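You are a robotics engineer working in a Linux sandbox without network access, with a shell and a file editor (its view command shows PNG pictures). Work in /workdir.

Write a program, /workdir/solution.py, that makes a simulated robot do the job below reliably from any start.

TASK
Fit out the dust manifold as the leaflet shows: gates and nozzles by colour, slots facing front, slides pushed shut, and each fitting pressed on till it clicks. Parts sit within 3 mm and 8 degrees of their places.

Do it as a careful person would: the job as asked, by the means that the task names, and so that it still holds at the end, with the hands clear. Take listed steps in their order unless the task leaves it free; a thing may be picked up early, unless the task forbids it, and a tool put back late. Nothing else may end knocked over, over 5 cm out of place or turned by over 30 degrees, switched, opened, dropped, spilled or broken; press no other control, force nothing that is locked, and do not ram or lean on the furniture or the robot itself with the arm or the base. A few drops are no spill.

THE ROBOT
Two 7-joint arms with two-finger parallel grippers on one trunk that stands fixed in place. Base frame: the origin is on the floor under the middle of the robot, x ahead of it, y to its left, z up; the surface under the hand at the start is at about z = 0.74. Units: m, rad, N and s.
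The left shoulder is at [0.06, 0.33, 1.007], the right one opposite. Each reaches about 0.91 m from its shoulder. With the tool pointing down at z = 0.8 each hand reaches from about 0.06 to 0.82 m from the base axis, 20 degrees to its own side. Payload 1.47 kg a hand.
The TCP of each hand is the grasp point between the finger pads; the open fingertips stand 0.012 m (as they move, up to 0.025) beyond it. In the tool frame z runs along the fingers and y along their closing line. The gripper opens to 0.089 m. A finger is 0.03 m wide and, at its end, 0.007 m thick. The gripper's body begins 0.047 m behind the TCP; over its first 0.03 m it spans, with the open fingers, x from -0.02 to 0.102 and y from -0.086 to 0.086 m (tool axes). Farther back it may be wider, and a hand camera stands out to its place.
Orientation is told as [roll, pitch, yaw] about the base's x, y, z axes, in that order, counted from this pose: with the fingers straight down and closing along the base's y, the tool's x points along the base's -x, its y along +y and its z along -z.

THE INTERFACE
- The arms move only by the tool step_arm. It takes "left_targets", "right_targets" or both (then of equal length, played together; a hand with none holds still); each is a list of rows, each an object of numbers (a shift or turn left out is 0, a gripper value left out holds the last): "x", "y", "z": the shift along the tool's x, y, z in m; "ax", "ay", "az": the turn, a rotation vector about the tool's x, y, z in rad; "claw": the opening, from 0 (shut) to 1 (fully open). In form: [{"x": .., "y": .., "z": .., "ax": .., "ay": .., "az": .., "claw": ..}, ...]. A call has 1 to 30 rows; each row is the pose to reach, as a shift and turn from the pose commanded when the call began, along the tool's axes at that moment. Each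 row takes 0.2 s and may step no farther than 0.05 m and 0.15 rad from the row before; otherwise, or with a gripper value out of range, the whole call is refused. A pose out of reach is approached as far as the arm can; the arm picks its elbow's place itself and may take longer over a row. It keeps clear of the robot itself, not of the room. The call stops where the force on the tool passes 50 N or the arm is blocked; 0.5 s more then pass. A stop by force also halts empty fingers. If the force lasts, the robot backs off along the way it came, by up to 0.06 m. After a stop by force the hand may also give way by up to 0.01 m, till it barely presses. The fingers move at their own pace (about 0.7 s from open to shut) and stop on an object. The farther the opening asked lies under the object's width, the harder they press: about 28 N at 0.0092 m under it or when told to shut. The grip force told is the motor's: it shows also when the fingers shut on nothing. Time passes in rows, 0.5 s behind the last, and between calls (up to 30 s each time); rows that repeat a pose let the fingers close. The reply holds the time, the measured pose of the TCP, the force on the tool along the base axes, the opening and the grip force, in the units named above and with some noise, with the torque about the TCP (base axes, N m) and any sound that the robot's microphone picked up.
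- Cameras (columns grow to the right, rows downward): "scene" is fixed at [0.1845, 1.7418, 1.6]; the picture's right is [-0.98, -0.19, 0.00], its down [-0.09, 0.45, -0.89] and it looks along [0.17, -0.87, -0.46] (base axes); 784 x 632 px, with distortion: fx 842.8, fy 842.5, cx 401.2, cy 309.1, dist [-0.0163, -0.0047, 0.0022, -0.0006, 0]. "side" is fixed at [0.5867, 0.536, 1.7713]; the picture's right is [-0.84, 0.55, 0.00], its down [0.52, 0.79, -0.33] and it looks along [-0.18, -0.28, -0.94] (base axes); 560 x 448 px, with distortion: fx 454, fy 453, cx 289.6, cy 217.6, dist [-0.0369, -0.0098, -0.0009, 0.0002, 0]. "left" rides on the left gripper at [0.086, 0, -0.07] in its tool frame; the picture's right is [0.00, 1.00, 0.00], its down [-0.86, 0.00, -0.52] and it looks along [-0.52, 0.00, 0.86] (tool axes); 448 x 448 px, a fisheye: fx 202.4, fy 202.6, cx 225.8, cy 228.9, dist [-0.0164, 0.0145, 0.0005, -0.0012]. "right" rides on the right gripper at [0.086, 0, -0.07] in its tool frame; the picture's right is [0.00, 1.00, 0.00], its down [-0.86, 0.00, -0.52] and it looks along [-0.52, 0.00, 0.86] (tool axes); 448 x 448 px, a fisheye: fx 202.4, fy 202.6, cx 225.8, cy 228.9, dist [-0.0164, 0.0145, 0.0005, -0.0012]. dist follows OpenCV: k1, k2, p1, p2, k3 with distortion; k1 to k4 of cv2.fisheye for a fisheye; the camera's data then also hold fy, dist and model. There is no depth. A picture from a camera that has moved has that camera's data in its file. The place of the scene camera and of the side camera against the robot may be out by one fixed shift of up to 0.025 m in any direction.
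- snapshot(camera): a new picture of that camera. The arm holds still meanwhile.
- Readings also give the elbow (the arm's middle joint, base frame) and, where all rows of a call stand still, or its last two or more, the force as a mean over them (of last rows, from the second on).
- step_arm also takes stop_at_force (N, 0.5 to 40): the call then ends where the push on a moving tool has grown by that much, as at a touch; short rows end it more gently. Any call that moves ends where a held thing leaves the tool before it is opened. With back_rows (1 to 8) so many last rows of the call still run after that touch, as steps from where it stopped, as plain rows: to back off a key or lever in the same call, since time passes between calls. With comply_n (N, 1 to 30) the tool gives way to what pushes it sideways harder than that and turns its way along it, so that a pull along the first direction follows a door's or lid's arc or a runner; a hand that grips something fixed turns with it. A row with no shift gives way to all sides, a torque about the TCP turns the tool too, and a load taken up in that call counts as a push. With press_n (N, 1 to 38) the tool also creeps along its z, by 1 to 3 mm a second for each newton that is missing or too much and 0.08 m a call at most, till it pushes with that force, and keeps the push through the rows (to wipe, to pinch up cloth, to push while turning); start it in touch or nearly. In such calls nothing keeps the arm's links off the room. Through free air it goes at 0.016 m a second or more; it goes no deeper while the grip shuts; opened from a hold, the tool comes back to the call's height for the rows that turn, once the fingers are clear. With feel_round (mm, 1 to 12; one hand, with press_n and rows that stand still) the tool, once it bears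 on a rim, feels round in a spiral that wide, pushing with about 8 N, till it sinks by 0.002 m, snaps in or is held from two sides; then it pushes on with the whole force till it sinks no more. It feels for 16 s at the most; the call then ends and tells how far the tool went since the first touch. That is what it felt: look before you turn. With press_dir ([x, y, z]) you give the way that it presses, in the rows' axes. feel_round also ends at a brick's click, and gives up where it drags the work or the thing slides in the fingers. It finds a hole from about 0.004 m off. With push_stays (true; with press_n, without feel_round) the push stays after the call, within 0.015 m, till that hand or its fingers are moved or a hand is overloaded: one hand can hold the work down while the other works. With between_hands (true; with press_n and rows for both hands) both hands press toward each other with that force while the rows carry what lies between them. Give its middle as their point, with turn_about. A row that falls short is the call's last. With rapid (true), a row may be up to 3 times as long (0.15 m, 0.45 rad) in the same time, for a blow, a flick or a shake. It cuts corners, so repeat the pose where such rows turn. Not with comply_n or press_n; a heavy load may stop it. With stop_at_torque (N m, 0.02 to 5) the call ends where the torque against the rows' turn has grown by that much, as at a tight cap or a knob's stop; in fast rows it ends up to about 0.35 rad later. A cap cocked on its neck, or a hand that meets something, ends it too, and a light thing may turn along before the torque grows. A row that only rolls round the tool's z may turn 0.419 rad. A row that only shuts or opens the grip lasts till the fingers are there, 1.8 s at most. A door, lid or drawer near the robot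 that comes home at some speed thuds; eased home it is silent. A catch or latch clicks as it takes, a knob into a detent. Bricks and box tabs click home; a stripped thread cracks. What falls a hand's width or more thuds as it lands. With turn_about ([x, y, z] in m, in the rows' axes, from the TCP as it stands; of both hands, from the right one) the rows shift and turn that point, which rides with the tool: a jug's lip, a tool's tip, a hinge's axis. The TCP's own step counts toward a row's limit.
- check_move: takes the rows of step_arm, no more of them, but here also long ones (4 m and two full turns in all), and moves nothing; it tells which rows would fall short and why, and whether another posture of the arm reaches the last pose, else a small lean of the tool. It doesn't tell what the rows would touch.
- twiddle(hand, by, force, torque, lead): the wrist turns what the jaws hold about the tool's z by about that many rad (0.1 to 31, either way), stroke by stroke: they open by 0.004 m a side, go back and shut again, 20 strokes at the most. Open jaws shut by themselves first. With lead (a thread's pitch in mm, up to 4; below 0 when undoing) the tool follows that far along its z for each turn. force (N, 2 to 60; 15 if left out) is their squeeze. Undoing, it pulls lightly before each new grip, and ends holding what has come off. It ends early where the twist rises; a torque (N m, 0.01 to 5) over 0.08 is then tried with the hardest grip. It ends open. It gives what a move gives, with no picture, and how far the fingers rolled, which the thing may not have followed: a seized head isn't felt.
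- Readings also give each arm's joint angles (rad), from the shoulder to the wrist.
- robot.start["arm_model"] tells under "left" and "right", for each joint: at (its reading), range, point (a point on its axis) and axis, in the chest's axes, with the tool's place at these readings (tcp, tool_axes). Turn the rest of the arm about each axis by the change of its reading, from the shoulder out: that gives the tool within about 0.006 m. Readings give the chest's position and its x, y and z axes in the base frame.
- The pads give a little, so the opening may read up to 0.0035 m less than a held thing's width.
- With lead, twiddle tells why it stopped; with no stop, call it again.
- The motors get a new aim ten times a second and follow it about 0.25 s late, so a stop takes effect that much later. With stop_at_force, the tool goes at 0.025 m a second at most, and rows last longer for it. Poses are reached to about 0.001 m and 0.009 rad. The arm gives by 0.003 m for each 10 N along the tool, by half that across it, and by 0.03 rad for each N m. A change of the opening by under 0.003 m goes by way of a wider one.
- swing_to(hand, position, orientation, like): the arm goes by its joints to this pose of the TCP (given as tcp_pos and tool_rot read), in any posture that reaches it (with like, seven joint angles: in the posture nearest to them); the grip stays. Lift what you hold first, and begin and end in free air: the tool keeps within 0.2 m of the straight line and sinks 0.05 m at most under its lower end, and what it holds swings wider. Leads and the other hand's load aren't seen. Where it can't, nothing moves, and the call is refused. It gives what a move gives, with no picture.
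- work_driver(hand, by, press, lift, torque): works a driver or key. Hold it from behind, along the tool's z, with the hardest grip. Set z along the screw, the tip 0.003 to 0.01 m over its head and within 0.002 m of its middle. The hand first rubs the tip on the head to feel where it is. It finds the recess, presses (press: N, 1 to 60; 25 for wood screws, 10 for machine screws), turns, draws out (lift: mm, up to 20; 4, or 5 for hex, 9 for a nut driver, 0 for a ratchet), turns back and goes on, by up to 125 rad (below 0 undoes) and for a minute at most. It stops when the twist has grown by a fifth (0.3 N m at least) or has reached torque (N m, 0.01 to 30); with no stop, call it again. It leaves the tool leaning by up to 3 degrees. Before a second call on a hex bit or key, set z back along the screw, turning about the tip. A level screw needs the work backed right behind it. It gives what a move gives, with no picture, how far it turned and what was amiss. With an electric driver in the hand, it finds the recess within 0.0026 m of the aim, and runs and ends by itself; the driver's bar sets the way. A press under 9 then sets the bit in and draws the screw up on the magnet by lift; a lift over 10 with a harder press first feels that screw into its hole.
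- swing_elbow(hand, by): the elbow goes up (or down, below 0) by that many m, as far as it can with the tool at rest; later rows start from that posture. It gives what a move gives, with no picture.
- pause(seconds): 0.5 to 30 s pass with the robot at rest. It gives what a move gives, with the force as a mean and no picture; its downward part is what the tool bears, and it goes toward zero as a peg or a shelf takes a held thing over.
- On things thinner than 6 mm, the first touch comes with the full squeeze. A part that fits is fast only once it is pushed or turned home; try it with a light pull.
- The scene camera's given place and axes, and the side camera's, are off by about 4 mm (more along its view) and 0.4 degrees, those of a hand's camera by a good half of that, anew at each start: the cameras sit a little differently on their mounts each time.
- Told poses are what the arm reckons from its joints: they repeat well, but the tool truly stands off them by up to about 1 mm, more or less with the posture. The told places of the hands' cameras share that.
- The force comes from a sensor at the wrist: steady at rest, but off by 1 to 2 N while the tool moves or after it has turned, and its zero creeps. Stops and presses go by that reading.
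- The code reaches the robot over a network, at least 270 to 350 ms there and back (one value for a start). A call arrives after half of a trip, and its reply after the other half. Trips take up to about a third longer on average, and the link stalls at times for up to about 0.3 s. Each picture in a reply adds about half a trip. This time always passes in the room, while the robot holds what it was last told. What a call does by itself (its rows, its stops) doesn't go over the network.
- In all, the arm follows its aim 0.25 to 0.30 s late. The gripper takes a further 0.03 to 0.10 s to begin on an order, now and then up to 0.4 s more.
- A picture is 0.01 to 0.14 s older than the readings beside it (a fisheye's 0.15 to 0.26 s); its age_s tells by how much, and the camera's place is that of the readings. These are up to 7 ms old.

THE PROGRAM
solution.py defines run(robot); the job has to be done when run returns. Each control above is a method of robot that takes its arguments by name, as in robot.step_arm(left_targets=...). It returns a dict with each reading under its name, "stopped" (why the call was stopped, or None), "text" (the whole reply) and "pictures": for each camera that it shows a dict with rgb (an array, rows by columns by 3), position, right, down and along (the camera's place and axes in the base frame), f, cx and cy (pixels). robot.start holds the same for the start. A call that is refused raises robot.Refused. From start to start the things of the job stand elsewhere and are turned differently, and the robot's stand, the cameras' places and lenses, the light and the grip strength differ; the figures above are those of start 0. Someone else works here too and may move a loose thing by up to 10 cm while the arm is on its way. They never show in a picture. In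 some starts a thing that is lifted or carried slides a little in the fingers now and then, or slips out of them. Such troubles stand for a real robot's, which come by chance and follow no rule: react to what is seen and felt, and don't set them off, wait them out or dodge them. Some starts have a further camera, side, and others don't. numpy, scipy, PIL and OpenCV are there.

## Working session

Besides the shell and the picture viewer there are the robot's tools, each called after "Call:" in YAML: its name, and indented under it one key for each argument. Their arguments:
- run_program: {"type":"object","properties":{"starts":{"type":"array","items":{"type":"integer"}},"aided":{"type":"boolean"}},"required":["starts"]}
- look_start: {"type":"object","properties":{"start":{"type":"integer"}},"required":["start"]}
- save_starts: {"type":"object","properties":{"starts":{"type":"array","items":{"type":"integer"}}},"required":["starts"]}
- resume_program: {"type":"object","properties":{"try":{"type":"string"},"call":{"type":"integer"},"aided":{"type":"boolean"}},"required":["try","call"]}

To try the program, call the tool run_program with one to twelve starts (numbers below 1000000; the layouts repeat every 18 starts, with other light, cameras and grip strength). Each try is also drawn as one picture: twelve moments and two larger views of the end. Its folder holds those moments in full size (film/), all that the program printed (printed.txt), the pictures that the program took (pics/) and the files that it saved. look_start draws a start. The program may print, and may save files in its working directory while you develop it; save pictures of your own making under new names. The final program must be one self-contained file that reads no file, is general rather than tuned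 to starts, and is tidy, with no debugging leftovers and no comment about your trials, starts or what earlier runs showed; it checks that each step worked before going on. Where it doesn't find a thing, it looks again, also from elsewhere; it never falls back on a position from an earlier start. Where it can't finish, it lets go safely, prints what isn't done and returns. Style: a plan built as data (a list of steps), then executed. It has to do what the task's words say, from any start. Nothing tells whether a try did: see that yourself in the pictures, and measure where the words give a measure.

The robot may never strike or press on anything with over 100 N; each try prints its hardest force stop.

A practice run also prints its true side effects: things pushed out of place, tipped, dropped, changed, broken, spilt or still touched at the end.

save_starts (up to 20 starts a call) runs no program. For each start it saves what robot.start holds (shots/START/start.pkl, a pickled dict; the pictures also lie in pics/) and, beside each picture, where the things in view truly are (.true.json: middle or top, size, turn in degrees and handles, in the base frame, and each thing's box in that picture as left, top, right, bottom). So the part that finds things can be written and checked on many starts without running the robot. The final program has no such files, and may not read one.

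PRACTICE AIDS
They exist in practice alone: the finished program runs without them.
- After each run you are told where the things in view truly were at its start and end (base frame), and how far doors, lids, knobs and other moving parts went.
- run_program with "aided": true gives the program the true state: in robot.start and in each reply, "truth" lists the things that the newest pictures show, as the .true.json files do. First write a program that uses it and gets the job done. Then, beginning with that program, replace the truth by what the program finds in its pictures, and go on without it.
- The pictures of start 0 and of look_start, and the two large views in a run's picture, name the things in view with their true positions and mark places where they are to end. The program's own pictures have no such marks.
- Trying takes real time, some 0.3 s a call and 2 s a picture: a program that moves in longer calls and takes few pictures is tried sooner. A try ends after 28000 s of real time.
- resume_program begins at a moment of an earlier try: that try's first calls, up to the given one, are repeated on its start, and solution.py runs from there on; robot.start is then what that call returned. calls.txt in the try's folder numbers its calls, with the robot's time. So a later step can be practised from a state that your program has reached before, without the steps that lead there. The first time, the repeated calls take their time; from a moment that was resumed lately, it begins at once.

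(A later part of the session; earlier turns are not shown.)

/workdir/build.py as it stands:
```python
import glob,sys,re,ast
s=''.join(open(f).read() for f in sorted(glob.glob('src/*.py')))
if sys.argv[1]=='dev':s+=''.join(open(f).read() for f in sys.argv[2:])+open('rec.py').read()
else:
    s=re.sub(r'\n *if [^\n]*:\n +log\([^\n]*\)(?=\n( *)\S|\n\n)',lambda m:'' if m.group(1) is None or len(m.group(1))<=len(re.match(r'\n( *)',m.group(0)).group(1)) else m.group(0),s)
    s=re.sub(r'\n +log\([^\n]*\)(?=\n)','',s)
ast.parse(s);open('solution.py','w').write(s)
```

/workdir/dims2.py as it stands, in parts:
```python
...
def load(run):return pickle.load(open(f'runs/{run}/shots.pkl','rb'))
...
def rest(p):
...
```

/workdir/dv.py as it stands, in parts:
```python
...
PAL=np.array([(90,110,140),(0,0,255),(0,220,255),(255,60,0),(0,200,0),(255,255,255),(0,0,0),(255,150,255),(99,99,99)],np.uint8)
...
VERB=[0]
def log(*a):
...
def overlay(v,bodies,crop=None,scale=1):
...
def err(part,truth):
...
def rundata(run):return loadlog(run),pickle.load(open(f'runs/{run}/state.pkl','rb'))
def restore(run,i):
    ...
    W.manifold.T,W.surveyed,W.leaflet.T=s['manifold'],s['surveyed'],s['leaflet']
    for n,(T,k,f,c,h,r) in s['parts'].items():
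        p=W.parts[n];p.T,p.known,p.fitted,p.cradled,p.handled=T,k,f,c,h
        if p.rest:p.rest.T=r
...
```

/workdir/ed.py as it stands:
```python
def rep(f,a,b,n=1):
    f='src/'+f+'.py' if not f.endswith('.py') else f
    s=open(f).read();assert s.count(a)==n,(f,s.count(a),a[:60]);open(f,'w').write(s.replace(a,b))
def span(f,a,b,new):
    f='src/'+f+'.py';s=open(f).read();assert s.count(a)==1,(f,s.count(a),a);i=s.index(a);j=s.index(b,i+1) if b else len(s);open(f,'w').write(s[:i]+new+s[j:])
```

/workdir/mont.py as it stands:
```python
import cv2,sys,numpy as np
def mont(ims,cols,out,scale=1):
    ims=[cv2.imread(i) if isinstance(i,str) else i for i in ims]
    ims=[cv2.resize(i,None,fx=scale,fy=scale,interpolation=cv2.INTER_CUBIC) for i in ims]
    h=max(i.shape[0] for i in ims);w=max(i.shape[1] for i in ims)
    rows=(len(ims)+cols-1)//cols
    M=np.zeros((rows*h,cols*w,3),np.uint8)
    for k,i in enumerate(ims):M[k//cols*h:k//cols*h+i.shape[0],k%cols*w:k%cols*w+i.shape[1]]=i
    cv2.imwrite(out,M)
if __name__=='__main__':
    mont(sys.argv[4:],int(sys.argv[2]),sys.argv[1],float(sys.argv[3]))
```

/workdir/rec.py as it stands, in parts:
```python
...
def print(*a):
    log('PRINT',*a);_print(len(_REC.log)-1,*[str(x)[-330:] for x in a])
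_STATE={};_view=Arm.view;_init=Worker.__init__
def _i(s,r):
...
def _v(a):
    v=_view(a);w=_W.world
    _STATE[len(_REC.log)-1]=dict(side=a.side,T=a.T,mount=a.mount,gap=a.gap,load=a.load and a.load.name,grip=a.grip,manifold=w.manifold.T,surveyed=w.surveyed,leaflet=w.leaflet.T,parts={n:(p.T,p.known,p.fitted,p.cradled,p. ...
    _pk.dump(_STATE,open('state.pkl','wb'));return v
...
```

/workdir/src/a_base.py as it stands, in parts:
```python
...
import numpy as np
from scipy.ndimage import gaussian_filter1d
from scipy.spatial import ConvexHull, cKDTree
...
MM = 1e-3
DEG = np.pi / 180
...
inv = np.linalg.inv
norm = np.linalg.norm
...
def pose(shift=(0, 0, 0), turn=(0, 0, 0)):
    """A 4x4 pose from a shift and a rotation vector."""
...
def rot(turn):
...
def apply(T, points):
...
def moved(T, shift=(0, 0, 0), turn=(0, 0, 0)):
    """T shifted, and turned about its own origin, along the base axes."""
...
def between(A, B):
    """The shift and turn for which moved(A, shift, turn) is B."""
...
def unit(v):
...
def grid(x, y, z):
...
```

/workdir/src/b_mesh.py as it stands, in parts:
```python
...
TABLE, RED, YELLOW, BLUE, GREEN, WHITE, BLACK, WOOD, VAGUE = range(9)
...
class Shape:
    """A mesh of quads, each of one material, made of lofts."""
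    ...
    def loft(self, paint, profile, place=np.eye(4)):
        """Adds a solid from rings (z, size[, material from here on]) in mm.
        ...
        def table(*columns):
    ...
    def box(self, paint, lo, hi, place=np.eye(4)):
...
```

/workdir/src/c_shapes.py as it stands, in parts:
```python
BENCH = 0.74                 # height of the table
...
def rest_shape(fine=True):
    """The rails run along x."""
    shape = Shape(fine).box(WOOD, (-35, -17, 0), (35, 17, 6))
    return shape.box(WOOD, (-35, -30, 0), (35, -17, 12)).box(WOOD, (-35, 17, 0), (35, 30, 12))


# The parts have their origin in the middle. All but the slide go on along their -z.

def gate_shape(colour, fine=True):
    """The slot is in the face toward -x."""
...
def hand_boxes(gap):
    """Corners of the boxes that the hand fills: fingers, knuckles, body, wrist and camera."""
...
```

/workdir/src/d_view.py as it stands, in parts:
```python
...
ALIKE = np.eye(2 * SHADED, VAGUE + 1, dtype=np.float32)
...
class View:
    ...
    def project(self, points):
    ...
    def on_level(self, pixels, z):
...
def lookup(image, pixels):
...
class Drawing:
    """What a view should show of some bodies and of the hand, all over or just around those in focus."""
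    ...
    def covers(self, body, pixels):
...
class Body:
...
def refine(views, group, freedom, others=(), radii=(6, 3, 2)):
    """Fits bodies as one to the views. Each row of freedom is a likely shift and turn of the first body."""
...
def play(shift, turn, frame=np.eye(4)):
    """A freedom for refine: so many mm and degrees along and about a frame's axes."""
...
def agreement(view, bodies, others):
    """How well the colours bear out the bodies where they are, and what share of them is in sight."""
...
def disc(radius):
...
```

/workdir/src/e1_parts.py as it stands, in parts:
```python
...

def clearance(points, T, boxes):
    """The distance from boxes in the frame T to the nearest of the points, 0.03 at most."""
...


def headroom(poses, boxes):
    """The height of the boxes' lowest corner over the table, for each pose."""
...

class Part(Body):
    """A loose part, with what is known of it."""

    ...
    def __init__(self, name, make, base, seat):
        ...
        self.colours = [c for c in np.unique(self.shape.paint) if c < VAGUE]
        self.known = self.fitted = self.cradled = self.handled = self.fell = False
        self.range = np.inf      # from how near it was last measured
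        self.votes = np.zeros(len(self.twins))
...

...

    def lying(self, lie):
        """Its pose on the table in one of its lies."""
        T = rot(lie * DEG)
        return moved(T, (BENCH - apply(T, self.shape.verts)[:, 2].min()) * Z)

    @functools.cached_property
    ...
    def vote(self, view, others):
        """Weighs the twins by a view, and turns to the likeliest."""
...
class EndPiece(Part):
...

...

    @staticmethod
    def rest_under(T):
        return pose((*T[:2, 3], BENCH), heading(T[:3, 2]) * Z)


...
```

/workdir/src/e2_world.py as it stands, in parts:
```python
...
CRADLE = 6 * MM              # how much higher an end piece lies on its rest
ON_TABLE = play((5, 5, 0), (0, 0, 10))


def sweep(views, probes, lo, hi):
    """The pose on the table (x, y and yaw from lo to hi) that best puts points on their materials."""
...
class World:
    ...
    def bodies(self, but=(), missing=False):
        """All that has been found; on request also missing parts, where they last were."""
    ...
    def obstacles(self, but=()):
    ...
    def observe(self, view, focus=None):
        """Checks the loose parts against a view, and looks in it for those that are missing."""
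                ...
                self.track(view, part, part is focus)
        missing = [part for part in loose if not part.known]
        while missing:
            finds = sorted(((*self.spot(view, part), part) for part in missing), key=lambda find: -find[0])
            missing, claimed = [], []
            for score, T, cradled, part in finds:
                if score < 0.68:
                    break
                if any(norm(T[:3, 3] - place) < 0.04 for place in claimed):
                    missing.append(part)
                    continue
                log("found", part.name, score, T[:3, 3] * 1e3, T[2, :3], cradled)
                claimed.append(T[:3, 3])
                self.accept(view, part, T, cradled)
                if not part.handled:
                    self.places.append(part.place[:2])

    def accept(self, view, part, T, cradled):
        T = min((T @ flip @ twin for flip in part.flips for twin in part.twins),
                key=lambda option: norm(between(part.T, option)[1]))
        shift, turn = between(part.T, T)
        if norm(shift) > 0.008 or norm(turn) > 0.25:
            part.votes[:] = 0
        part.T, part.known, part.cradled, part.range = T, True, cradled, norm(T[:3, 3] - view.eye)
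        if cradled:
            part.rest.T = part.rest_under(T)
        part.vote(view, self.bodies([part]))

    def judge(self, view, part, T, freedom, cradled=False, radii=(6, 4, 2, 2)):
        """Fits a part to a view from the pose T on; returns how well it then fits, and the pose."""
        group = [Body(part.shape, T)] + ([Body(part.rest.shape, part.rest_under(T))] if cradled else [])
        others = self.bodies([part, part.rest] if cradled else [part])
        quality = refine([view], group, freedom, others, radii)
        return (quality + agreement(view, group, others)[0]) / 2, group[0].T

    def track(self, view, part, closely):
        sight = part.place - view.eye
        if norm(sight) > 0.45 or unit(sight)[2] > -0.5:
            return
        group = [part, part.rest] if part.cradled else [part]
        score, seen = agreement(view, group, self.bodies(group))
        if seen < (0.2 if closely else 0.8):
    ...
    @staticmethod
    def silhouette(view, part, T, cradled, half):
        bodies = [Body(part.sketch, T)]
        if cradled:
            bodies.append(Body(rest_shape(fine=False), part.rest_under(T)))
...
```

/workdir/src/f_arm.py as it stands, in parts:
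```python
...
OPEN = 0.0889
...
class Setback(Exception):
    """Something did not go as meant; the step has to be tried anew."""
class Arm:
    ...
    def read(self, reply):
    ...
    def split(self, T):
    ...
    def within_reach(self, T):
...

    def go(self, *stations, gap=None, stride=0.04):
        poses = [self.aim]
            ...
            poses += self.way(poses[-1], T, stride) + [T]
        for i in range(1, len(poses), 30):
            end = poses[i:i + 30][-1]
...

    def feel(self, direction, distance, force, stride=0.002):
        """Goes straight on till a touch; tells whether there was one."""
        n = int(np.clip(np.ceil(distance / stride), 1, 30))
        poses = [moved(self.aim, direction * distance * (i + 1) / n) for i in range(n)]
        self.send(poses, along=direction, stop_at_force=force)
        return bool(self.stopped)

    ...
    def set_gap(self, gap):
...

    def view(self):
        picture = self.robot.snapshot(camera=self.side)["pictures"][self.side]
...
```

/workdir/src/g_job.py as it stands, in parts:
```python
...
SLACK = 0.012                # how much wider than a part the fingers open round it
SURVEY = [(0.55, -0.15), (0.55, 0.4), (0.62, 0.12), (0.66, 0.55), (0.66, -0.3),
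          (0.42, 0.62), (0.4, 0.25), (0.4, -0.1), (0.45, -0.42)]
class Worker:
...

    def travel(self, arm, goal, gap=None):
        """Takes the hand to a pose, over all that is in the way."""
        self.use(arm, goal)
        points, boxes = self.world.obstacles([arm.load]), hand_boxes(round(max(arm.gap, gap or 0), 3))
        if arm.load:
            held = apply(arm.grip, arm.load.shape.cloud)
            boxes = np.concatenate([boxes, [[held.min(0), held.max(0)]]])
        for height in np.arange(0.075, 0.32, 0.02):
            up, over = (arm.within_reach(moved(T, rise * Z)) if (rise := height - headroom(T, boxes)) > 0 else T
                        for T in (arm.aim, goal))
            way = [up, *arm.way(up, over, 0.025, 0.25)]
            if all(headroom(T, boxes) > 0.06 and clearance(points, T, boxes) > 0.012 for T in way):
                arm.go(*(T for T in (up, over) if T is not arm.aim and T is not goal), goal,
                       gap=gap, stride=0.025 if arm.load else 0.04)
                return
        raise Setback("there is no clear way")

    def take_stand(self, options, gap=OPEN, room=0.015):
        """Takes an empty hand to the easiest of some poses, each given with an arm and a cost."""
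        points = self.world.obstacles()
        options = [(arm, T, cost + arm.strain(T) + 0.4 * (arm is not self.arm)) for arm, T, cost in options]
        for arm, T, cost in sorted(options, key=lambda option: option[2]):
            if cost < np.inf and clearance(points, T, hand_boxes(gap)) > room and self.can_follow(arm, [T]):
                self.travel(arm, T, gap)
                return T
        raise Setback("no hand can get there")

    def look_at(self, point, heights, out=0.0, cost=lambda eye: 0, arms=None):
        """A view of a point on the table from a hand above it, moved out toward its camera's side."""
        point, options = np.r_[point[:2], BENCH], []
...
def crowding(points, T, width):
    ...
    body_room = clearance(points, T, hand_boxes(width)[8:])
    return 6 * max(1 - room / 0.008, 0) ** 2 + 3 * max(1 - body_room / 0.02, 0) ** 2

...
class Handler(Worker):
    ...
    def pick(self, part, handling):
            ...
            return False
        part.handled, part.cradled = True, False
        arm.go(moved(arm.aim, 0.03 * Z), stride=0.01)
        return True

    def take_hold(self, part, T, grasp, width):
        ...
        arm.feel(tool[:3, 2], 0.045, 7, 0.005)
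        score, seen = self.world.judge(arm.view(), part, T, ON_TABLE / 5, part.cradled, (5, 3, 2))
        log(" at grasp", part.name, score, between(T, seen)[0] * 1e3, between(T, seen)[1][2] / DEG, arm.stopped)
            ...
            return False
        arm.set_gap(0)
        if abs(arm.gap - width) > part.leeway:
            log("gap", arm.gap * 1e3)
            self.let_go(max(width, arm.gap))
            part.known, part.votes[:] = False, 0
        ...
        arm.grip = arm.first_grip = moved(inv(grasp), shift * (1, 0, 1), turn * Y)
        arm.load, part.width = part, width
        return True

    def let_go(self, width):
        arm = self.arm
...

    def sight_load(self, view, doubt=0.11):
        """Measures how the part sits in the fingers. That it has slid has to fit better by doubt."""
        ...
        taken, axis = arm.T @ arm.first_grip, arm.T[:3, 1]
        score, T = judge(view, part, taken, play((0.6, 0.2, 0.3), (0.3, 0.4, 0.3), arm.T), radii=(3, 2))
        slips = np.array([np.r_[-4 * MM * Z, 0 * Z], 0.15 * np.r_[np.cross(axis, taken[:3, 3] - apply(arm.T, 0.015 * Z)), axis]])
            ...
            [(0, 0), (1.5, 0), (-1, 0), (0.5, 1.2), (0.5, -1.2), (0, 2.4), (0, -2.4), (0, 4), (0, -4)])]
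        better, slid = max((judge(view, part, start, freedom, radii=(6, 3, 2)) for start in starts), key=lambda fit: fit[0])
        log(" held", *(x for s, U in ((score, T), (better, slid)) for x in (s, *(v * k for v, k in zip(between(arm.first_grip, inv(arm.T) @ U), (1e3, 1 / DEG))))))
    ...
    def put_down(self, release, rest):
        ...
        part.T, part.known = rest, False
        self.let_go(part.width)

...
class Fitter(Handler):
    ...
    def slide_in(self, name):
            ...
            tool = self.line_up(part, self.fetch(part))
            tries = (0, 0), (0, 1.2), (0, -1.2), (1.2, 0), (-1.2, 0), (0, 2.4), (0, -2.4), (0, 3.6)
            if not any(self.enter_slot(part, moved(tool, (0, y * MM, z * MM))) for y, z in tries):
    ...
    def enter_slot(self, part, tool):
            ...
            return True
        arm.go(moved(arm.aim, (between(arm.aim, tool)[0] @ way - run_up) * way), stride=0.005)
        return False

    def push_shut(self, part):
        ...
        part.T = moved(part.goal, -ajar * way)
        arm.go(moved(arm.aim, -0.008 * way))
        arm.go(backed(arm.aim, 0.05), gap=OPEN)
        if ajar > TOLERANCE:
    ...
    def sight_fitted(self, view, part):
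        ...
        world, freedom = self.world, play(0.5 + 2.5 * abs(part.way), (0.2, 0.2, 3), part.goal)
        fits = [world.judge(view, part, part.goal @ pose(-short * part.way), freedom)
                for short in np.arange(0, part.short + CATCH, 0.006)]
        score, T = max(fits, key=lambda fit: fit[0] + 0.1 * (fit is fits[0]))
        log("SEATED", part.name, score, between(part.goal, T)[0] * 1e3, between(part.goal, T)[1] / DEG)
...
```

View /workdir/v/a.png

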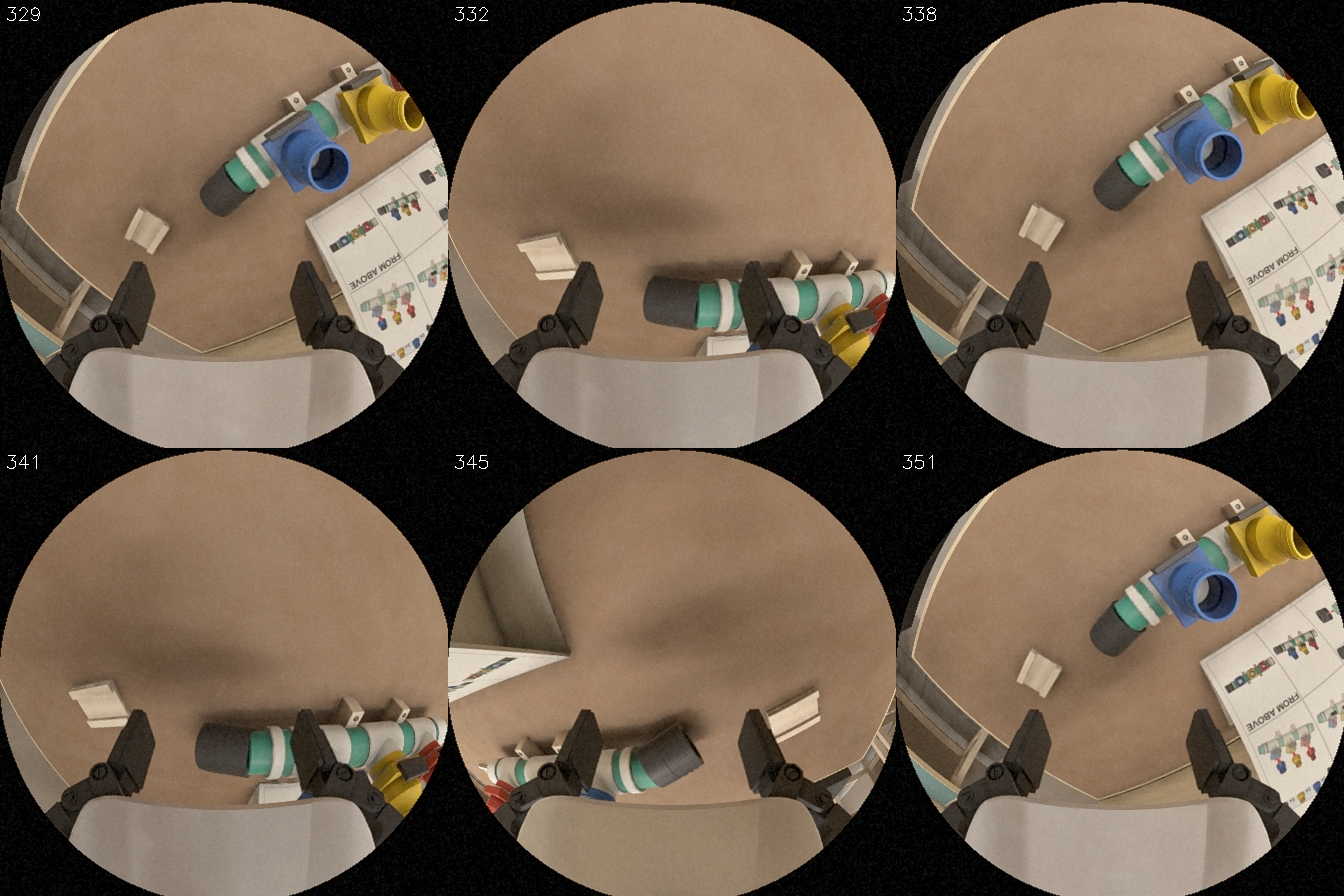

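```bash
cd /workdir && python - <<'E'
from ed import *
rep('f_arm','''        """Goes straight on till a touch; tells whether there was one."""
        n = int(np.clip(np.ceil(distance / stride), 1, 30))
        poses = [moved(self.aim, direction * distance * (i + 1) / n) for i in range(n)]
''','''        """Goes straight on till a touch; tells whether there was one."""
        lag = between(self.aim, self.T)[0]       # where the tool is held up, the commanded pose runs on
        start, n = moved(self.aim, lag * (norm(lag) > 0.0025)), int(np.clip(np.ceil(distance / stride), 1, 30))
        poses = [moved(start, direction * distance * (i + 1) / n) for i in range(n)]
''')
span('f_arm','    def go(self,','        for i in range(1, len(poses), 30):','''    def go(self, *stations, gap=None, stride=0.04, halts=1):
        poses = [self.aim]
        for T in stations:
            poses += self.way(poses[-1], T, stride) + [T] * halts
''')
rep('f_arm','''    def view(self):''','''    def boxes(self, gap=0):
        """The boxes that the hand and its load fill, in the tool's frame."""
        boxes = hand_boxes(round(max(self.gap, gap), 3))
        if not self.load:
            return boxes
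        held = apply(self.grip, self.load.shape.cloud)
        return np.concatenate([boxes, [[held.min(0), held.max(0)]]])

    def view(self):''')
rep('e1_parts','''class Part(Body):''','''def lift_over(points, T, boxes):
    """How far boxes in the frame T must rise to be over all the points beneath and within them."""
    points = points[norm(points[:, :2] - T[:2, 3], axis=1) < 0.35]
    ends = ((points - T[:3, 3]) @ T[:3, :3] - boxes[:, :, None]) / (T[2, :3] + 1e-9)
    enter, leave = ends.min(1).max(-1), ends.max(1).min(-1)
    return leave[enter < leave].max(initial=-np.inf)


class Part(Body):''')
span('g_job','    def travel(self','    def take_stand(','''    def travel(self, arm, goal, gap=None):
        """Takes the hand to a pose, over all that is in the way. A load is carried no higher than it must be."""
        self.use(arm, goal)
        points, boxes = self.world.obstacles([arm.load])[::3], arm.boxes(gap or 0)
        all_known = all(part.known for part in self.world.parts.values())
        floor, stride = 0.025 if arm.load and all_known else 0.075, 0.025 if arm.load else 0.04
        way = [arm.aim, *arm.way(arm.aim, goal, 0.8 * stride, 0.12)]
        for _ in range(2):
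            needs = np.array([T[2, 3] + max(floor - headroom(T, boxes), lift_over(points, T, boxes + BERTH),
                                            -1 if arm.load and 0 < k < len(way) - 1 else 0)
                              for k, T in enumerate(way)])
            heights = np.minimum(np.maximum.accumulate(needs), np.maximum.accumulate(needs[::-1])[::-1])
            heights = maximum_filter1d(heights, 3)
            way = [arm.within_reach(moved(T, (z - T[2, 3]) * Z)) for T, z in zip(way, heights)]
        arm.go(way[0], *way, way[-1], goal, goal, gap=gap, stride=stride, halts=0)

    def draw_off(self, part, ways, distance):
        """Feels the hand away from where a part is or was, by the freest of some ways."""
        arm, points = self.arm, self.world.obstacles([part])

        def crowded(way):
            return 0.01 * norm(way - ways[0]) - sum(
                min(clearance(points, moved(arm.T, share * distance * way), arm.boxes()), 0.012)
                for share in (0.25, 0.5, 0.75, 1))

        if all(arm.feel(way, distance, 7, 0.005) for way in sorted(ways[ways[:, 2] > 0.1], key=crowded)[:3]):
            raise Setback("the hand is caught")

''')
rep('g_job','''SURVEY = [''','''BERTH = np.array([[-0.016], [0.016]])    # what is added to the hand's boxes on its way
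SURVEY = [''')
rep('a_base','import gaussian_filter1d','import gaussian_filter1d, maximum_filter1d')
span('g_job','    def let_go(self','    def sight_load','''    def let_go(self, part):
        arm = self.arm
        arm.load = None
        arm.set_gap(max(part.width, arm.gap) + SLACK)
        self.draw_off(part, unit(grid(np.array([0, 0.3, -0.3, 0.7, -0.7]), 0, -1)) @ arm.aim[:3, :3].T, HOVER)

''')
rep('g_job','self.let_go(part.width)','self.let_go(part)',3)
rep('g_job','self.let_go(max(width, arm.gap))','self.let_go(part)')
rep('g_job','''        arm.set_gap(0)
''','''        arm.set_gap(0)
        part.width = width
''')
rep('g_job','arm.load, part.width = part, width','arm.load = part')
rep('g_job','tries = (0, 0), (0, 1.2), (0, -1.2), (1.2, 0), (-1.2, 0), (0, 2.4), (0, -2.4), (0, 3.6)','tries = (0, 0.4), (0, 1.5), (0, -0.8), (0, 2.7), (1.2, 0.8), (-1.2, 0.8), (0, -2)')
rep('g_job','''        arm.go(moved(arm.aim, (between(arm.aim, tool)[0] @ way - run_up) * way), stride=0.005)
''','''        arm.feel(-way, run_up - left(), 15, 0.005)
''')
rep('g_job','''        arm.go(moved(arm.aim, -0.008 * way))
''','''        arm.feel(-way, 0.008, 15, 0.004)
''')
rep('g_job','''    return 6 * max(1 - room / 0.008, 0) ** 2 + 3 * max(1 - body_room / 0.02, 0) ** 2''','''    return 6 * max(1 - room / 0.008, 0) ** 2 + max(1 - room / 0.015, 0) + 3 * max(1 - body_room / 0.02, 0) ** 2''')
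E
grep -n "within_reach" src/*.py
```

```text
src/f_arm.py:81:    def within_reach(self, T):
src/f_arm.py:92:        return self.within_reach(self.join(np.r_[place[:2], BENCH + 0.26, 0, 0, 0, twist]))
src/g_job.py:63:            way = [arm.within_reach(moved(T, (z - T[2, 3]) * Z)) for T, z in zip(way, heights)]
src/g_job.py:378:        self.travel(arm, stand if arm.spare(stand) > 0.008 else arm.within_reach(stand))
```

```bash
cd /workdir && cat > st.py <<'E'
import sys,glob,re,collections,numpy as np
R=collections.defaultdict(list)
for d in sorted(sum((glob.glob(f'runs/{p}_*') for p in sys.argv[1].split(',')),[])):
    fin=False
    for l in open(d+'/dev.txt'):
        m=re.search(r' (at grasp|SEATED|see) (.*?) ([01]\.\d+) \[(.*?)\]',l)
        if m:
            R[m[1]+'F'*(fin and m[1]=='SEATED'),m[2].split()[-1]].append((float(m[3]),np.linalg.norm(list(map(float,m[4].split())))))
            fin|=m[1]=='SEATED' and 'cuff' in l
for k in sorted(R):
    a=np.array(R[k]);print('%-9s%-7s'%k,len(a),'score',np.sort(a[:,0])[:4],np.median(a[:,0]).round(2),'shift',np.median(a[:,1]).round(1),np.sort(a[:,1])[-3:].round(1))
E
python st.py 010; grep -h lost runs/010*/dev.txt | cut -d' ' -f3- | sort | tr '\n' ';'
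```

```text
SEATED   cap     11 score [0.95 0.96 0.96 0.96] 0.96 shift 0.2 [0.2 0.2 0.2]
SEATED   cuff    10 score [0.73 0.78 0.79 0.8 ] 0.81 shift 0.3 [0.5 0.5 1. ]
SEATED   gate    36 score [0.78 0.85 0.85 0.86] 0.89 shift 0.4 [1.4 1.5 1.5]
SEATED   nozzle  35 score [0.8  0.81 0.81 0.81] 0.85 shift 0.5 [1.3 1.5 1.9]
SEATED   slide   36 score [0.76 0.76 0.76 0.77] 0.82 shift 0.5 [0.6 0.6 0.7]
SEATEDF  cap     10 score [0.89 0.9  0.93 0.94] 0.95 shift 0.3 [0.4 0.4 0.6]
SEATEDF  cuff    10 score [0.82 0.84 0.84 0.88] 0.9 shift 0.7 [0.8 0.9 1. ]
SEATEDF  gate    32 score [0.56 0.56 0.63 0.64] 0.76 shift 0.3 [1.  1.  1.1]
SEATEDF  nozzle  35 score [0.74 0.77 0.77 0.82] 0.92 shift 1.1 [3.3 4.  4.1]
SEATEDF  slide   30 score [0.64 0.66 0.68 0.69] 0.76 shift 1.1 [2.1 2.3 2.4]
at grasp cap     11 score [0.62 0.64 0.68 0.68] 0.71 shift 0.4 [0.7 0.9 1.3]
at grasp cuff    11 score [0.45 0.55 0.61 0.62] 0.63 shift 0.3 [0.4 0.5 0.6]
at grasp gate    36 score [0.63 0.65 0.72 0.72] 0.8 shift 0.3 [0.6 0.8 1. ]
at grasp nozzle  36 score [0.81 0.82 0.83 0.84] 0.88 shift 0.5 [0.8 0.9 1.1]
at grasp slide   44 score [0.52 0.58 0.58 0.58] 0.78 shift 0.4 [1.2 1.4 1.6]
see      cap     12 score [0.74 0.75 0.76 0.76] 0.78 shift 0.9 [2.4 2.5 2.6]
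see      cuff    25 score [0.37 0.39 0.44 0.52] 0.76 shift 1.5 [4.7 6.2 6.5]
see      gate    82 score [0.43 0.78 0.78 0.8 ] 0.87 shift 0.6 [1.9 2.  2.4]
see      nozzle  36 score [0.78 0.8  0.81 0.82] 0.88 shift 1.1 [2.2 3.  3.1]
see      slide   44 score [0.75 0.8  0.81 0.82] 0.89 shift 0.5 [1.4 1.6 2. ]
blue gate's slide 0.40;blue gate's slide 0.43;end cap 0.60;end cap 0.67;end cap 0.70;end cap 0.71;hose cuff 0.37;hose cuff 0.39;hose cuff 0.44;hose cuff 0.52;hose cuff 0.61;hose cuff 0.62;hose cuff 0.62;hose cuff 0.63;hose cuff 0.66;hose cuff 0.71;hose cuff 0.71;red gate 0.31;red gate 0.43;yellow gate 0.46;yellow nozzle 0.52;yellow nozzle 0.67;yellow nozzle 0.72;
```

```bash
cd /workdir && cat > t13.py <<'E'
from dv import *
import re,os
c=[]
for d in sorted(glob.glob('runs/010_*')):
    for l in open(d+'/dev.txt'):
        m=re.search(r'^(\d+)  see (end cap|hose cuff) ([01]\.\d+)',l)
        if m and not('start19' in d and int(m[1])>323):c.append((float(m[3]),os.path.basename(d),int(m[1]),m[2]))
c.sort();c=[x for x in c if 'cap' in x[3]][:2]+[x for x in c if 'cuff' in x[3]][:2];ims=[]
for sc,run,i,n in c:
    F,v,tr=restore(run,i);W=F.world;p=W.parts[n]
    s,T=W.judge(v,p,p.T,ON_TABLE,True,(5,3,2));p.T=T;p.rest.T=p.rest_under(T)
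    o=W.bodies([p,p.rest]);print(run,i,n,round(s,2),'agree',round(agreement(v,[p,p.rest],o)[0],2),round(agreement(v,[p],o+[p.rest])[0],2),'edges',[round(refine([v],[Body(b.shape,b.T)],ON_TABLE/100,W.bodies([b]),(2,)),2) for b in (p,p.rest)],err(p,tr))
    ims.append(overlay(v,[p,p.rest],(p.place,75),2.5))
    o0=np.round(v.project(p.place));ims.append(cv2.resize(cv2.getRectSubPix(PAL[v.labels],(150,150),tuple(map(float,o0))),None,fx=2.5,fy=2.5))
mont(ims[::2]+ims[1::2],4,'v/a.png')
E
python t13.py
```

```text
010_start17 234 end cap 0.74 agree 0.9 0.9 edges [np.float64(0.68), np.float64(0.42)] (array([-0.2 ,  0.72,  0.  ]), np.float64(0.15512198858525844))
010_start21 245 end cap 0.75 agree 0.92 0.91 edges [np.float64(0.62), np.float64(0.5)] (array([-0.59,  0.01,  0.  ]), np.float64(0.44163817884206724))
010_start20 301 hose cuff 0.71 agree 0.83 0.88 edges [np.float64(0.55), np.float64(0.63)] (array([-0.5 , -1.34,  0.6 ]), np.float64(0.5377077799116847))
010_start13 252 hose cuff 0.73 agree 0.69 0.79 edges [np.float64(0.88), np.float64(0.62)] (array([-0.66, -0.42,  0.6 ]), np.float64(-0.27199003977799086))
```

View /workdir/v/a.png

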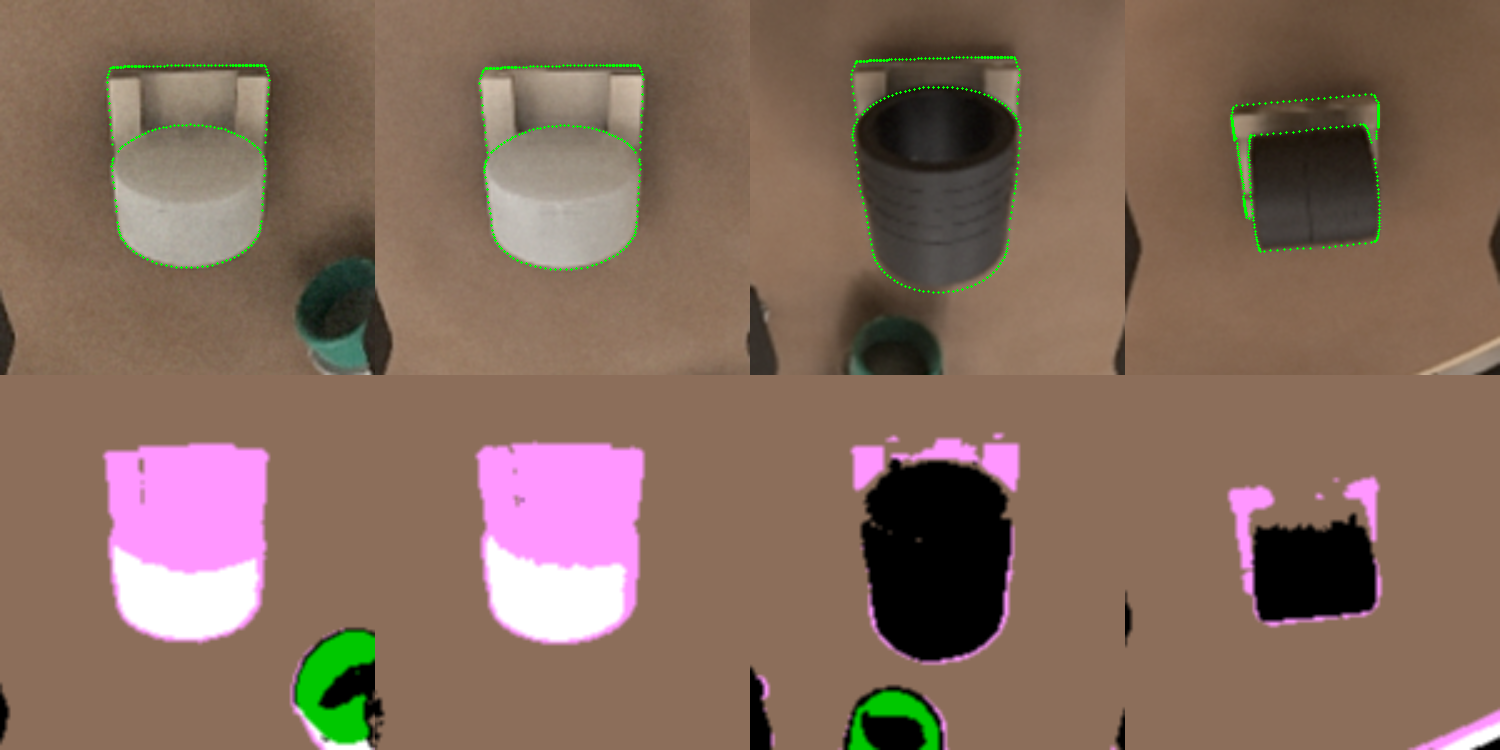

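```bash
cd /workdir && python - <<'E'
from ed import *
span('c_shapes','''    shape = Shape(fine).box(WOOD, (-35, -17, 0)''','''

# The parts have''','''    shape = Shape(fine)
    for y, size in ((-23.5, (6, 6.5)), (0, (3, 17)), (23.5, (6, 6.5))):
        shape.loft(VAGUE, [(-35, 0), (-35, size, WOOD), (35, size, VAGUE), (35, 0)],
                   pose((0, y * MM, size[0] * MM), 90 * DEG * Y))
    return shape
''')
rep('e1_parts','''    @staticmethod
    def rest_under(T):''','''    def lying(self, lie):
        return pose((BENCH + 27 * MM) * Z, lie * DEG) if lie.any() else super().lying(lie)

    @staticmethod
    def rest_under(T):''')
rep('e1_parts','''        self.known = self.fitted = self.cradled = self.handled = self.fell = False
''','''        self.known = self.fitted = self.handled = self.fell = False
        self.support = FLAT
        self.views = []          # in which it has been seen since it was last in the hand
''')
rep('e1_parts','''def clearance(''','''FLAT, CRADLED, ASKEW = range(3)      # a part lies on the table, on its rest, or leans on something


def clearance(''')
rep('e2_world','''ON_TABLE = play((5, 5, 0), (0, 0, 10))
''','''ON_TABLE = play((5, 5, 0), (0, 0, 10))
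ANYHOW = play((6, 6, 6), (15, 15, 15))
Find = collections.namedtuple("Find", "score T support")
''')
span('e2_world','''        missing = [part for part in loose if not part.known]''','''    @staticmethod
    def silhouette''','''        missing = [part for part in loose if not part.known]
        while missing:
            finds = {part: self.spot(view, part) for part in missing}
            missing, claimed = [], []
            for part, find in sorted(finds.items(), key=lambda item: -item[1].score):
                if find.score < 0.68:
                    break
                if any(norm(find.T[:3, 3] - place) < 0.04 for place in claimed):
                    missing.append(part)
                    continue
                log("found", part.name, find.score, find.T[:3, 3] * 1e3, find.T[2, :3], find.support)
                claimed.append(find.T[:3, 3])
                self.accept(view, part, find)
                if not part.handled:
                    self.places.append(part.place[:2])

    def accept(self, view, part, find):
        T = min((find.T @ flip @ twin for flip in part.flips for twin in part.twins),
                key=lambda option: norm(between(part.T, option)[1]))
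        shift, turn = between(part.T, T)
        if norm(shift) > 0.008 or norm(turn) > 0.25:
            part.votes[:] = 0
        part.T, part.known, part.support, part.range = T, True, find.support, norm(T[:3, 3] - view.eye)
        part.views = [*part.views[-1:], view] if part.handled else []
        if find.support == CRADLED:
            part.rest.T = part.rest_under(T)
        part.vote(view, self.bodies([part]))

    def judge(self, views, part, T, freedom, support=FLAT, radii=(6, 4, 2, 2)):
        """Fits a part to some views from the pose T on."""
        group, others = [Body(part.shape, T)], self.bodies([part])
        if support == CRADLED:
            group, others = [*group, Body(part.rest.shape, part.rest_under(T))], self.bodies([part, part.rest])
        quality = refine(views, group, freedom, others, radii)
        return Find((quality + np.mean([agreement(view, group, others)[0] for view in views])) / 2, group[0].T, support)

    def settle(self, view, part, T, support):
        """Fits a loose part from the pose T on, in the ways in which it can rest there."""
        views, finds = [*part.views, view], [Find(0, T, support)]
        if support != ASKEW:
            find = self.judge(views, part, T, ON_TABLE, support)
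            in_rest = support == FLAT and part.rest and norm((find.T - part.rest.T)[:2, 3]) < 0.03
            finds.append(find._replace(score=find.score - 0.2 * bool(in_rest)))
        if part.fell:
            find = self.judge(views, part, finds[-1].T, ANYHOW, ASKEW, (8, 6, 4, 3, 2))
            points = apply(find.T, part.shape.cloud)
            if points[:, 2].min() > BENCH - 0.005 and cKDTree(points).query(self.obstacles([part]))[0].min() < 0.008:
                finds.append(find._replace(score=find.score - 0.06))
        return max(finds, key=lambda find: find.score)

    def track(self, view, part, closely):
        sight = part.place - view.eye
        if norm(sight) > 0.45 or unit(sight)[2] > -0.5:
            return
        group = [part, part.rest] if part.support == CRADLED else [part]
        score, seen = agreement(view, group, self.bodies(group))
        if seen < (0.2 if closely else 0.8):
            return
        unsure = not part.sure and norm(sight) < 0.3
        if score < (0.3 if part.fell else 0.5):
            part.known = False
        elif closely or unsure or norm(sight) < 0.8 * part.range:
            find = self.settle(view, part, part.T, part.support)
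            if closely:
                log(" see", part.name, find.score, between(part.T, find.T)[0] * 1e3, between(part.T, find.T)[1][2] / DEG, find.support)
            part.known = find.score > (0.64 if find.support == ASKEW else 0.72)
            if part.known:
                self.accept(view, part, find)
        if not part.known:
            log("lost", part.name, score)

    def spot(self, view, part):
        """The part's best match in a view."""
        part.views, guesses = [], self.guesses(view, part, list(self.lying_poses(part)))
        if part.found and agreement(view, [part], self.bodies([part]))[0] > 0.5:
            guesses.append((part.T, part.support))
        finds = [Find(0, part.T, FLAT)]
        for guess in guesses:
            find = self.settle(view, part, *guess)
            usual = find.support == CRADLED if part.rest else find.T[2, 2] > 0.99
            finds.append(find._replace(score=find.score - (0 if usual else 0.02 if part.handled else 0.1)))
        if part.fell and max(find.score for find in finds) < 0.8:
            finds += [self.settle(view, part, *guess) for guess in self.guesses(view, part, list(self.odd_poses(part)), 12)]
        return max(finds, key=lambda find: find.score)

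    def guesses(self, view, part, poses, count=5):
        """Those few of the poses, shifted into place, whose silhouettes best cover a patch of the part's colours."""
        colours = part.colours + [WOOD] * (WHITE in part.colours or bool(part.rest))
        drawing = Drawing(view, self.bodies([part] if part.handled else [part, part.rest]))
        face = drawing.face(view.pixels)
        paint, taken = drawing.paint[face], (drawing.owner[face] >= 0) | ~view.free
        hidden = ~view.free | (drawing.covers(self.leaflet, view.pixels) if self.leaflet.found else False)
        explained = cv2.dilate(np.uint8(taken & (ALIKE[paint, view.labels] > 0.3)), disc(2)) > 0
        labels = np.where(hidden | explained, TABLE, view.labels)
        patches = np.uint8(np.isin(labels, colours))
        open_ground = np.float32(~(taken | explained) | (patches > 0))
        _, _, stats, middles = cv2.connectedComponentsWithStats(cv2.morphologyEx(patches, cv2.MORPH_OPEN, disc(2)))
        finds = []
        for (left, top, width, height, area), middle in zip(stats[1:], middles[1:]):
            sight = view.on_level(middle, BENCH + 0.02) - view.eye
            scale = view.focal[0] / norm(sight)
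            if norm(sight) > 0.5 or unit(sight)[2] > -0.55 or not 6e-4 < area / scale ** 2 < 14e-3:
                continue
            half = int(0.06 * scale)
            window = grid(np.arange(left - half, left + width + half),
                          np.arange(top - half, top + height + half)[:, None], 0)[..., :2]
            seen, ground, patch = (lookup(image, window) for image in (labels, open_ground, np.float32(patches)))
            for T, support in poses:
                T = moved(T, view.on_level(middle, T[2, 3]) - T[:3, 3])
                template = self.silhouette(view, part, T, support, half)
                mask = np.float32(template > 0)
                hits = sum(cv2.matchTemplate(ALIKE[c][seen] * ground, np.float32(template == c), cv2.TM_CCORR)
                           for c in np.unique(template[template > 0]))
                size = (cv2.matchTemplate(0.5 + 0.5 * ground, mask, cv2.TM_CCORR)
                        + cv2.matchTemplate(patch, cv2.dilate(mask, disc(half // 5)) - mask, cv2.TM_CCORR))
                _, score, _, (u, v) = cv2.minMaxLoc(hits / (size + 1))
                place = view.on_level(np.array([left + u, top + v]), T[2, 3])
                finds.append(Find(score, moved(T, place - T[:3, 3]), support))
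        finds.sort(key=lambda find: -find.score)
        chosen = []
        for score, T, support in finds:
            if score > max(0.6, finds[0].score - 0.12) and len(chosen) < count and not any(
                    support == s and norm(T - other) < 0.6 and norm((T - other)[:, 3]) < 0.02 for other, s in chosen):
                chosen.append((T, support))
        return chosen

    @staticmethod
    def lying_poses(part):
        for lie in part.lies:
            T = part.lying(lie)
            upright = abs(T[2, 2]) > 0.99
            period = 15 if upright and len(part.spins) > 1 else 360 // len(part.twins) if lie is part.lies[0] else 360
            for yaw in range(0, period, 15):
                yield moved(T, turn=yaw * DEG * Z), FLAT
                if part.rest and not upright:
                    yield moved(T, CRADLE * Z, yaw * DEG * Z), CRADLED

    @staticmethod
    def odd_poses(part):
        """Poses turned any way, most of them touching the table."""
        turns = Rotation.random(600, np.random.default_rng(0)).as_rotvec()
        for turn, height in zip(turns, itertools.cycle((0, 0, 0.01, 0.04, 0, 0.08))):
            yield pose((BENCH + height - apply(rot(turn), part.shape.cloud)[:, 2].min()) * Z, turn), ASKEW

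''')
rep('e2_world','''    def silhouette(view, part, T, cradled, half):
        bodies = [Body(part.sketch, T)]
        if cradled:''','''    def silhouette(view, part, T, support, half):
        bodies = [Body(part.sketch, T)]
        if support == CRADLED:''')
rep('g_job','''        part.handled, part.cradled = True, False
        arm.go(moved(arm.aim, 0.03 * Z), stride=0.01)
''','''        part.handled, part.views = True, []
        if part.support == ASKEW:
            self.draw_off(part, unit(np.array(list(itertools.product((0, 1, -1), (0, 1, -1), (2, 0.6))))), 0.04)
        else:
            arm.go(moved(arm.aim, 0.03 * Z), stride=0.01)
''')
rep('g_job','score, seen = self.world.judge(arm.view(), part, T, ON_TABLE / 5, part.cradled, (5, 3, 2))','score, seen, _ = self.world.judge([arm.view()], part, T, ON_TABLE / 5, part.support, (5, 3, 2))')
rep('g_job','score, T = judge(view, part, taken,','score, T, _ = judge([view], part, taken,')
rep('g_job','better, slid = max((judge(view, part, start,','better, slid, _ = max((judge([view], part, start,')
rep('g_job','[world.judge(view, part,','[world.judge([view], part,')
rep('g_job','score, T = max(fits, key=lambda fit: fit[0]','score, T, _ = max(fits, key=lambda fit: fit.score')
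rep('rec.py','p.cradled,p.handled,p.rest and p.rest.T)','p.support,p.handled,p.rest and p.rest.T,p.fell)')
rep('dv.py','(T,k,f,c,h,r) in','(T,k,f,c,h,r,*e) in')
rep('dv.py','p.T,p.known,p.fitted,p.cradled,p.handled=T,k,f,c,h','p.T,p.known,p.fitted,p.support,p.handled,p.fell=T,k,f,int(c),h,e[0] if e else h')
E
grep -n cradled src/*.py; cat > t14.py <<'E'
# replay find sequences: run name i j k...
from dv import *
run,name=sys.argv[1:3];ii=list(map(int,sys.argv[3:]));VERB[0]=1
F,v,tr=restore(run,ii[0]);W=F.world;p=W.parts[name];ims=[]
for i in ii:
    _,v,tr=restore(run,i);t=time.time();W.observe(v,p);print(i,p.known,p.support,err(p,tr),round(np.arccos(p.T[2,2])/DEG),p.votes,'%.1fs'%(time.time()-t))
    ims.append(overlay(v,[p]+W.bodies([p]),(p.place,75),2.5))
mont(ims,4,'v/a.png')
E
python t14.py 010_start19 "hose cuff" 329 332 341 345; python t13.py
```

```text
found hose cuff 0.83 [546.46 -50.6  769.02] [-0.96 -0.12  0.24] 2
329 True 2 (array([ 0.46, -1.6 , -4.98]), np.float64(87.62625120610748)) 76 [0. 0.] 1.2s
 see hose cuff 0.76 [-1.16  1.73  4.99] -1.26 2
332 True 2 (array([-0.7 ,  0.13,  0.01]), np.float64(-91.92561539832765)) 106 [ 0.06 -0.14] 0.4s
 see hose cuff 0.78 [-0.27  0.66  0.46] 0.46 2
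341 True 2 (array([-0.97,  0.79,  0.47]), np.float64(-91.05769739397897)) 108 [ 0.08 -0.2 ] 0.5s
 see hose cuff 0.78 [ 1.15 -0.5  -0.75] -4.67 2
345 True 2 (array([ 0.18,  0.28, -0.29]), np.float64(-92.3496113319027)) 108 [ 1.08 -0.85] 0.6sTraceback (most recent call last):
  File "/workdir/t13.py", line 11, in <module>
    s,T=W.judge(v,p,p.T,ON_TABLE,True,(5,3,2));p.T=T;p.rest.T=p.rest_under(T)
        ~~~~~~~^^^^^^^^^^^^^^^^^^^^^^^^^^^^^^^
  File "src/e2_world.py", line 140, in judge
    quality = refine(views, group, freedom, others, radii)
  File "src/d_view.py", line 238, in refine
    return adjust([(view, group) for view in views], len(freedom), arrange, others, radii)
                                             ^^^^^
TypeError: 'View' object is not iterable
```

```bash
cd /workdir && python - <<'E'
from ed import *
rep('g_job','''        if not part.known:
            raise Setback(f"the {part.name} is not in sight")''','''        if not part.known:
            part.fell = True
            raise Setback(f"the {part.name} is not in sight")''')
E
cat > stress.py <<'E'
_send=Arm.send;_rs=[]
ATTEMPTS=4
def _s(a,poses,gap=None,along=None,**o):
    if not _rs:_rs.append(np.random.default_rng(int(a.robot.start['pictures']['left']['rgb'].sum())))
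    if a.load and along is None and len(poses)>7 and not a.load.fell and not getattr(a.load,'tried',0):
        a.load.tried=1
        if _rs[0].random()<(0.25 if isinstance(a.load,Slide) else 0.7 if a.load.rest else 0.4):
            k=_rs[0].integers(1,len(poses)-3);t=a.targets(poses[:k+3])
            for row in t[a.side+'_targets'][k:]:row['claw']=min(1,(a.gap+0.02)/OPEN)
            a.read(a.robot.step_arm(**t));a.aim=a.T if a.stopped else poses[:k+3][-1];log('TESTDROP',k,len(poses))
            part,a.load=a.load,None;part.known,part.fell=False,True
            raise Setback(f"the {part.name} left the fingers")
    return _send(a,poses,gap,along,**o)
Arm.send=_s
_co=carry_out
def carry_out(f,s):
    return _co(f,s) or 'gate' not in s.text
E
python - <<'E'
import re
s=open('rec.py').read()
s=s.replace("log('PRINT',*a);_print(len(_REC.log)-1,*[str(x)[-330:] for x in a])","log('PRINT',*a)\n    if 'left the fingers' not in str(a) and 'calls'!=a[0]:_print(len(_REC.log)-1,*[str(x).split(': ',1)[-1][-330:] for x in a])")
open('rec.py','w').write(s)
E
python build.py dev stress.py && python -c "import solution" && cat > t15.py <<'E'
from dv import *
run='010_start16';L,S=rundata(run)
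F,v,tr=restore(run,221);a=F.arm;p=F.world.parts['blue nozzle'];a.load=p;a.grip=inv(a.T)@p.T;a.gap=.038;a.swivel=0
def send(poses,gap=None,along=None,**o):
    print([(T[:3,3]*1e3).round().astype(int).tolist() for T in poses]);a.aim=a.T=poses[-1];a.stopped=None
a.send=send;t=time.time()
F.travel(a,moved(p.goal,p.standoff)@inv(a.grip));print(time.time()-t)
F.let_go(p)
E
python t15.py
```

```text
[[534, -306, 812], [534, -306, 832], [534, -306, 832], [542, -291, 832], [550, -275, 833], [559, -260, 833], [567, -244, 833], [575, -228, 833], [583, -213, 833], [592, -197, 833], [600, -182, 833], [608, -166, 833], [616, -150, 833], [624, -135, 833], [633, -119, 833], [641, -104, 833], [649, -88, 841], [653, -80, 863], [657, -72, 885], [660, -67, 903], [663, -62, 920], [666, -57, 938], [674, -41, 943], [682, -25, 951], [690, -10, 951], [690, -10, 951], [690, -10, 931], [690, -10, 931]]
0.34310317039489746
[[690, -10, 931]]
[[691, -12, 936], [691, -13, 941], [692, -15, 945], [692, -16, 950], [692, -18, 955], [693, -20, 959], [693, -21, 964], [694, -23, 969], [694, -25, 973], [695, -26, 978], [695, -28, 983], [696, -30, 987], [696, -31, 992], [696, -33, 997], [697, -35, 1002]]
```

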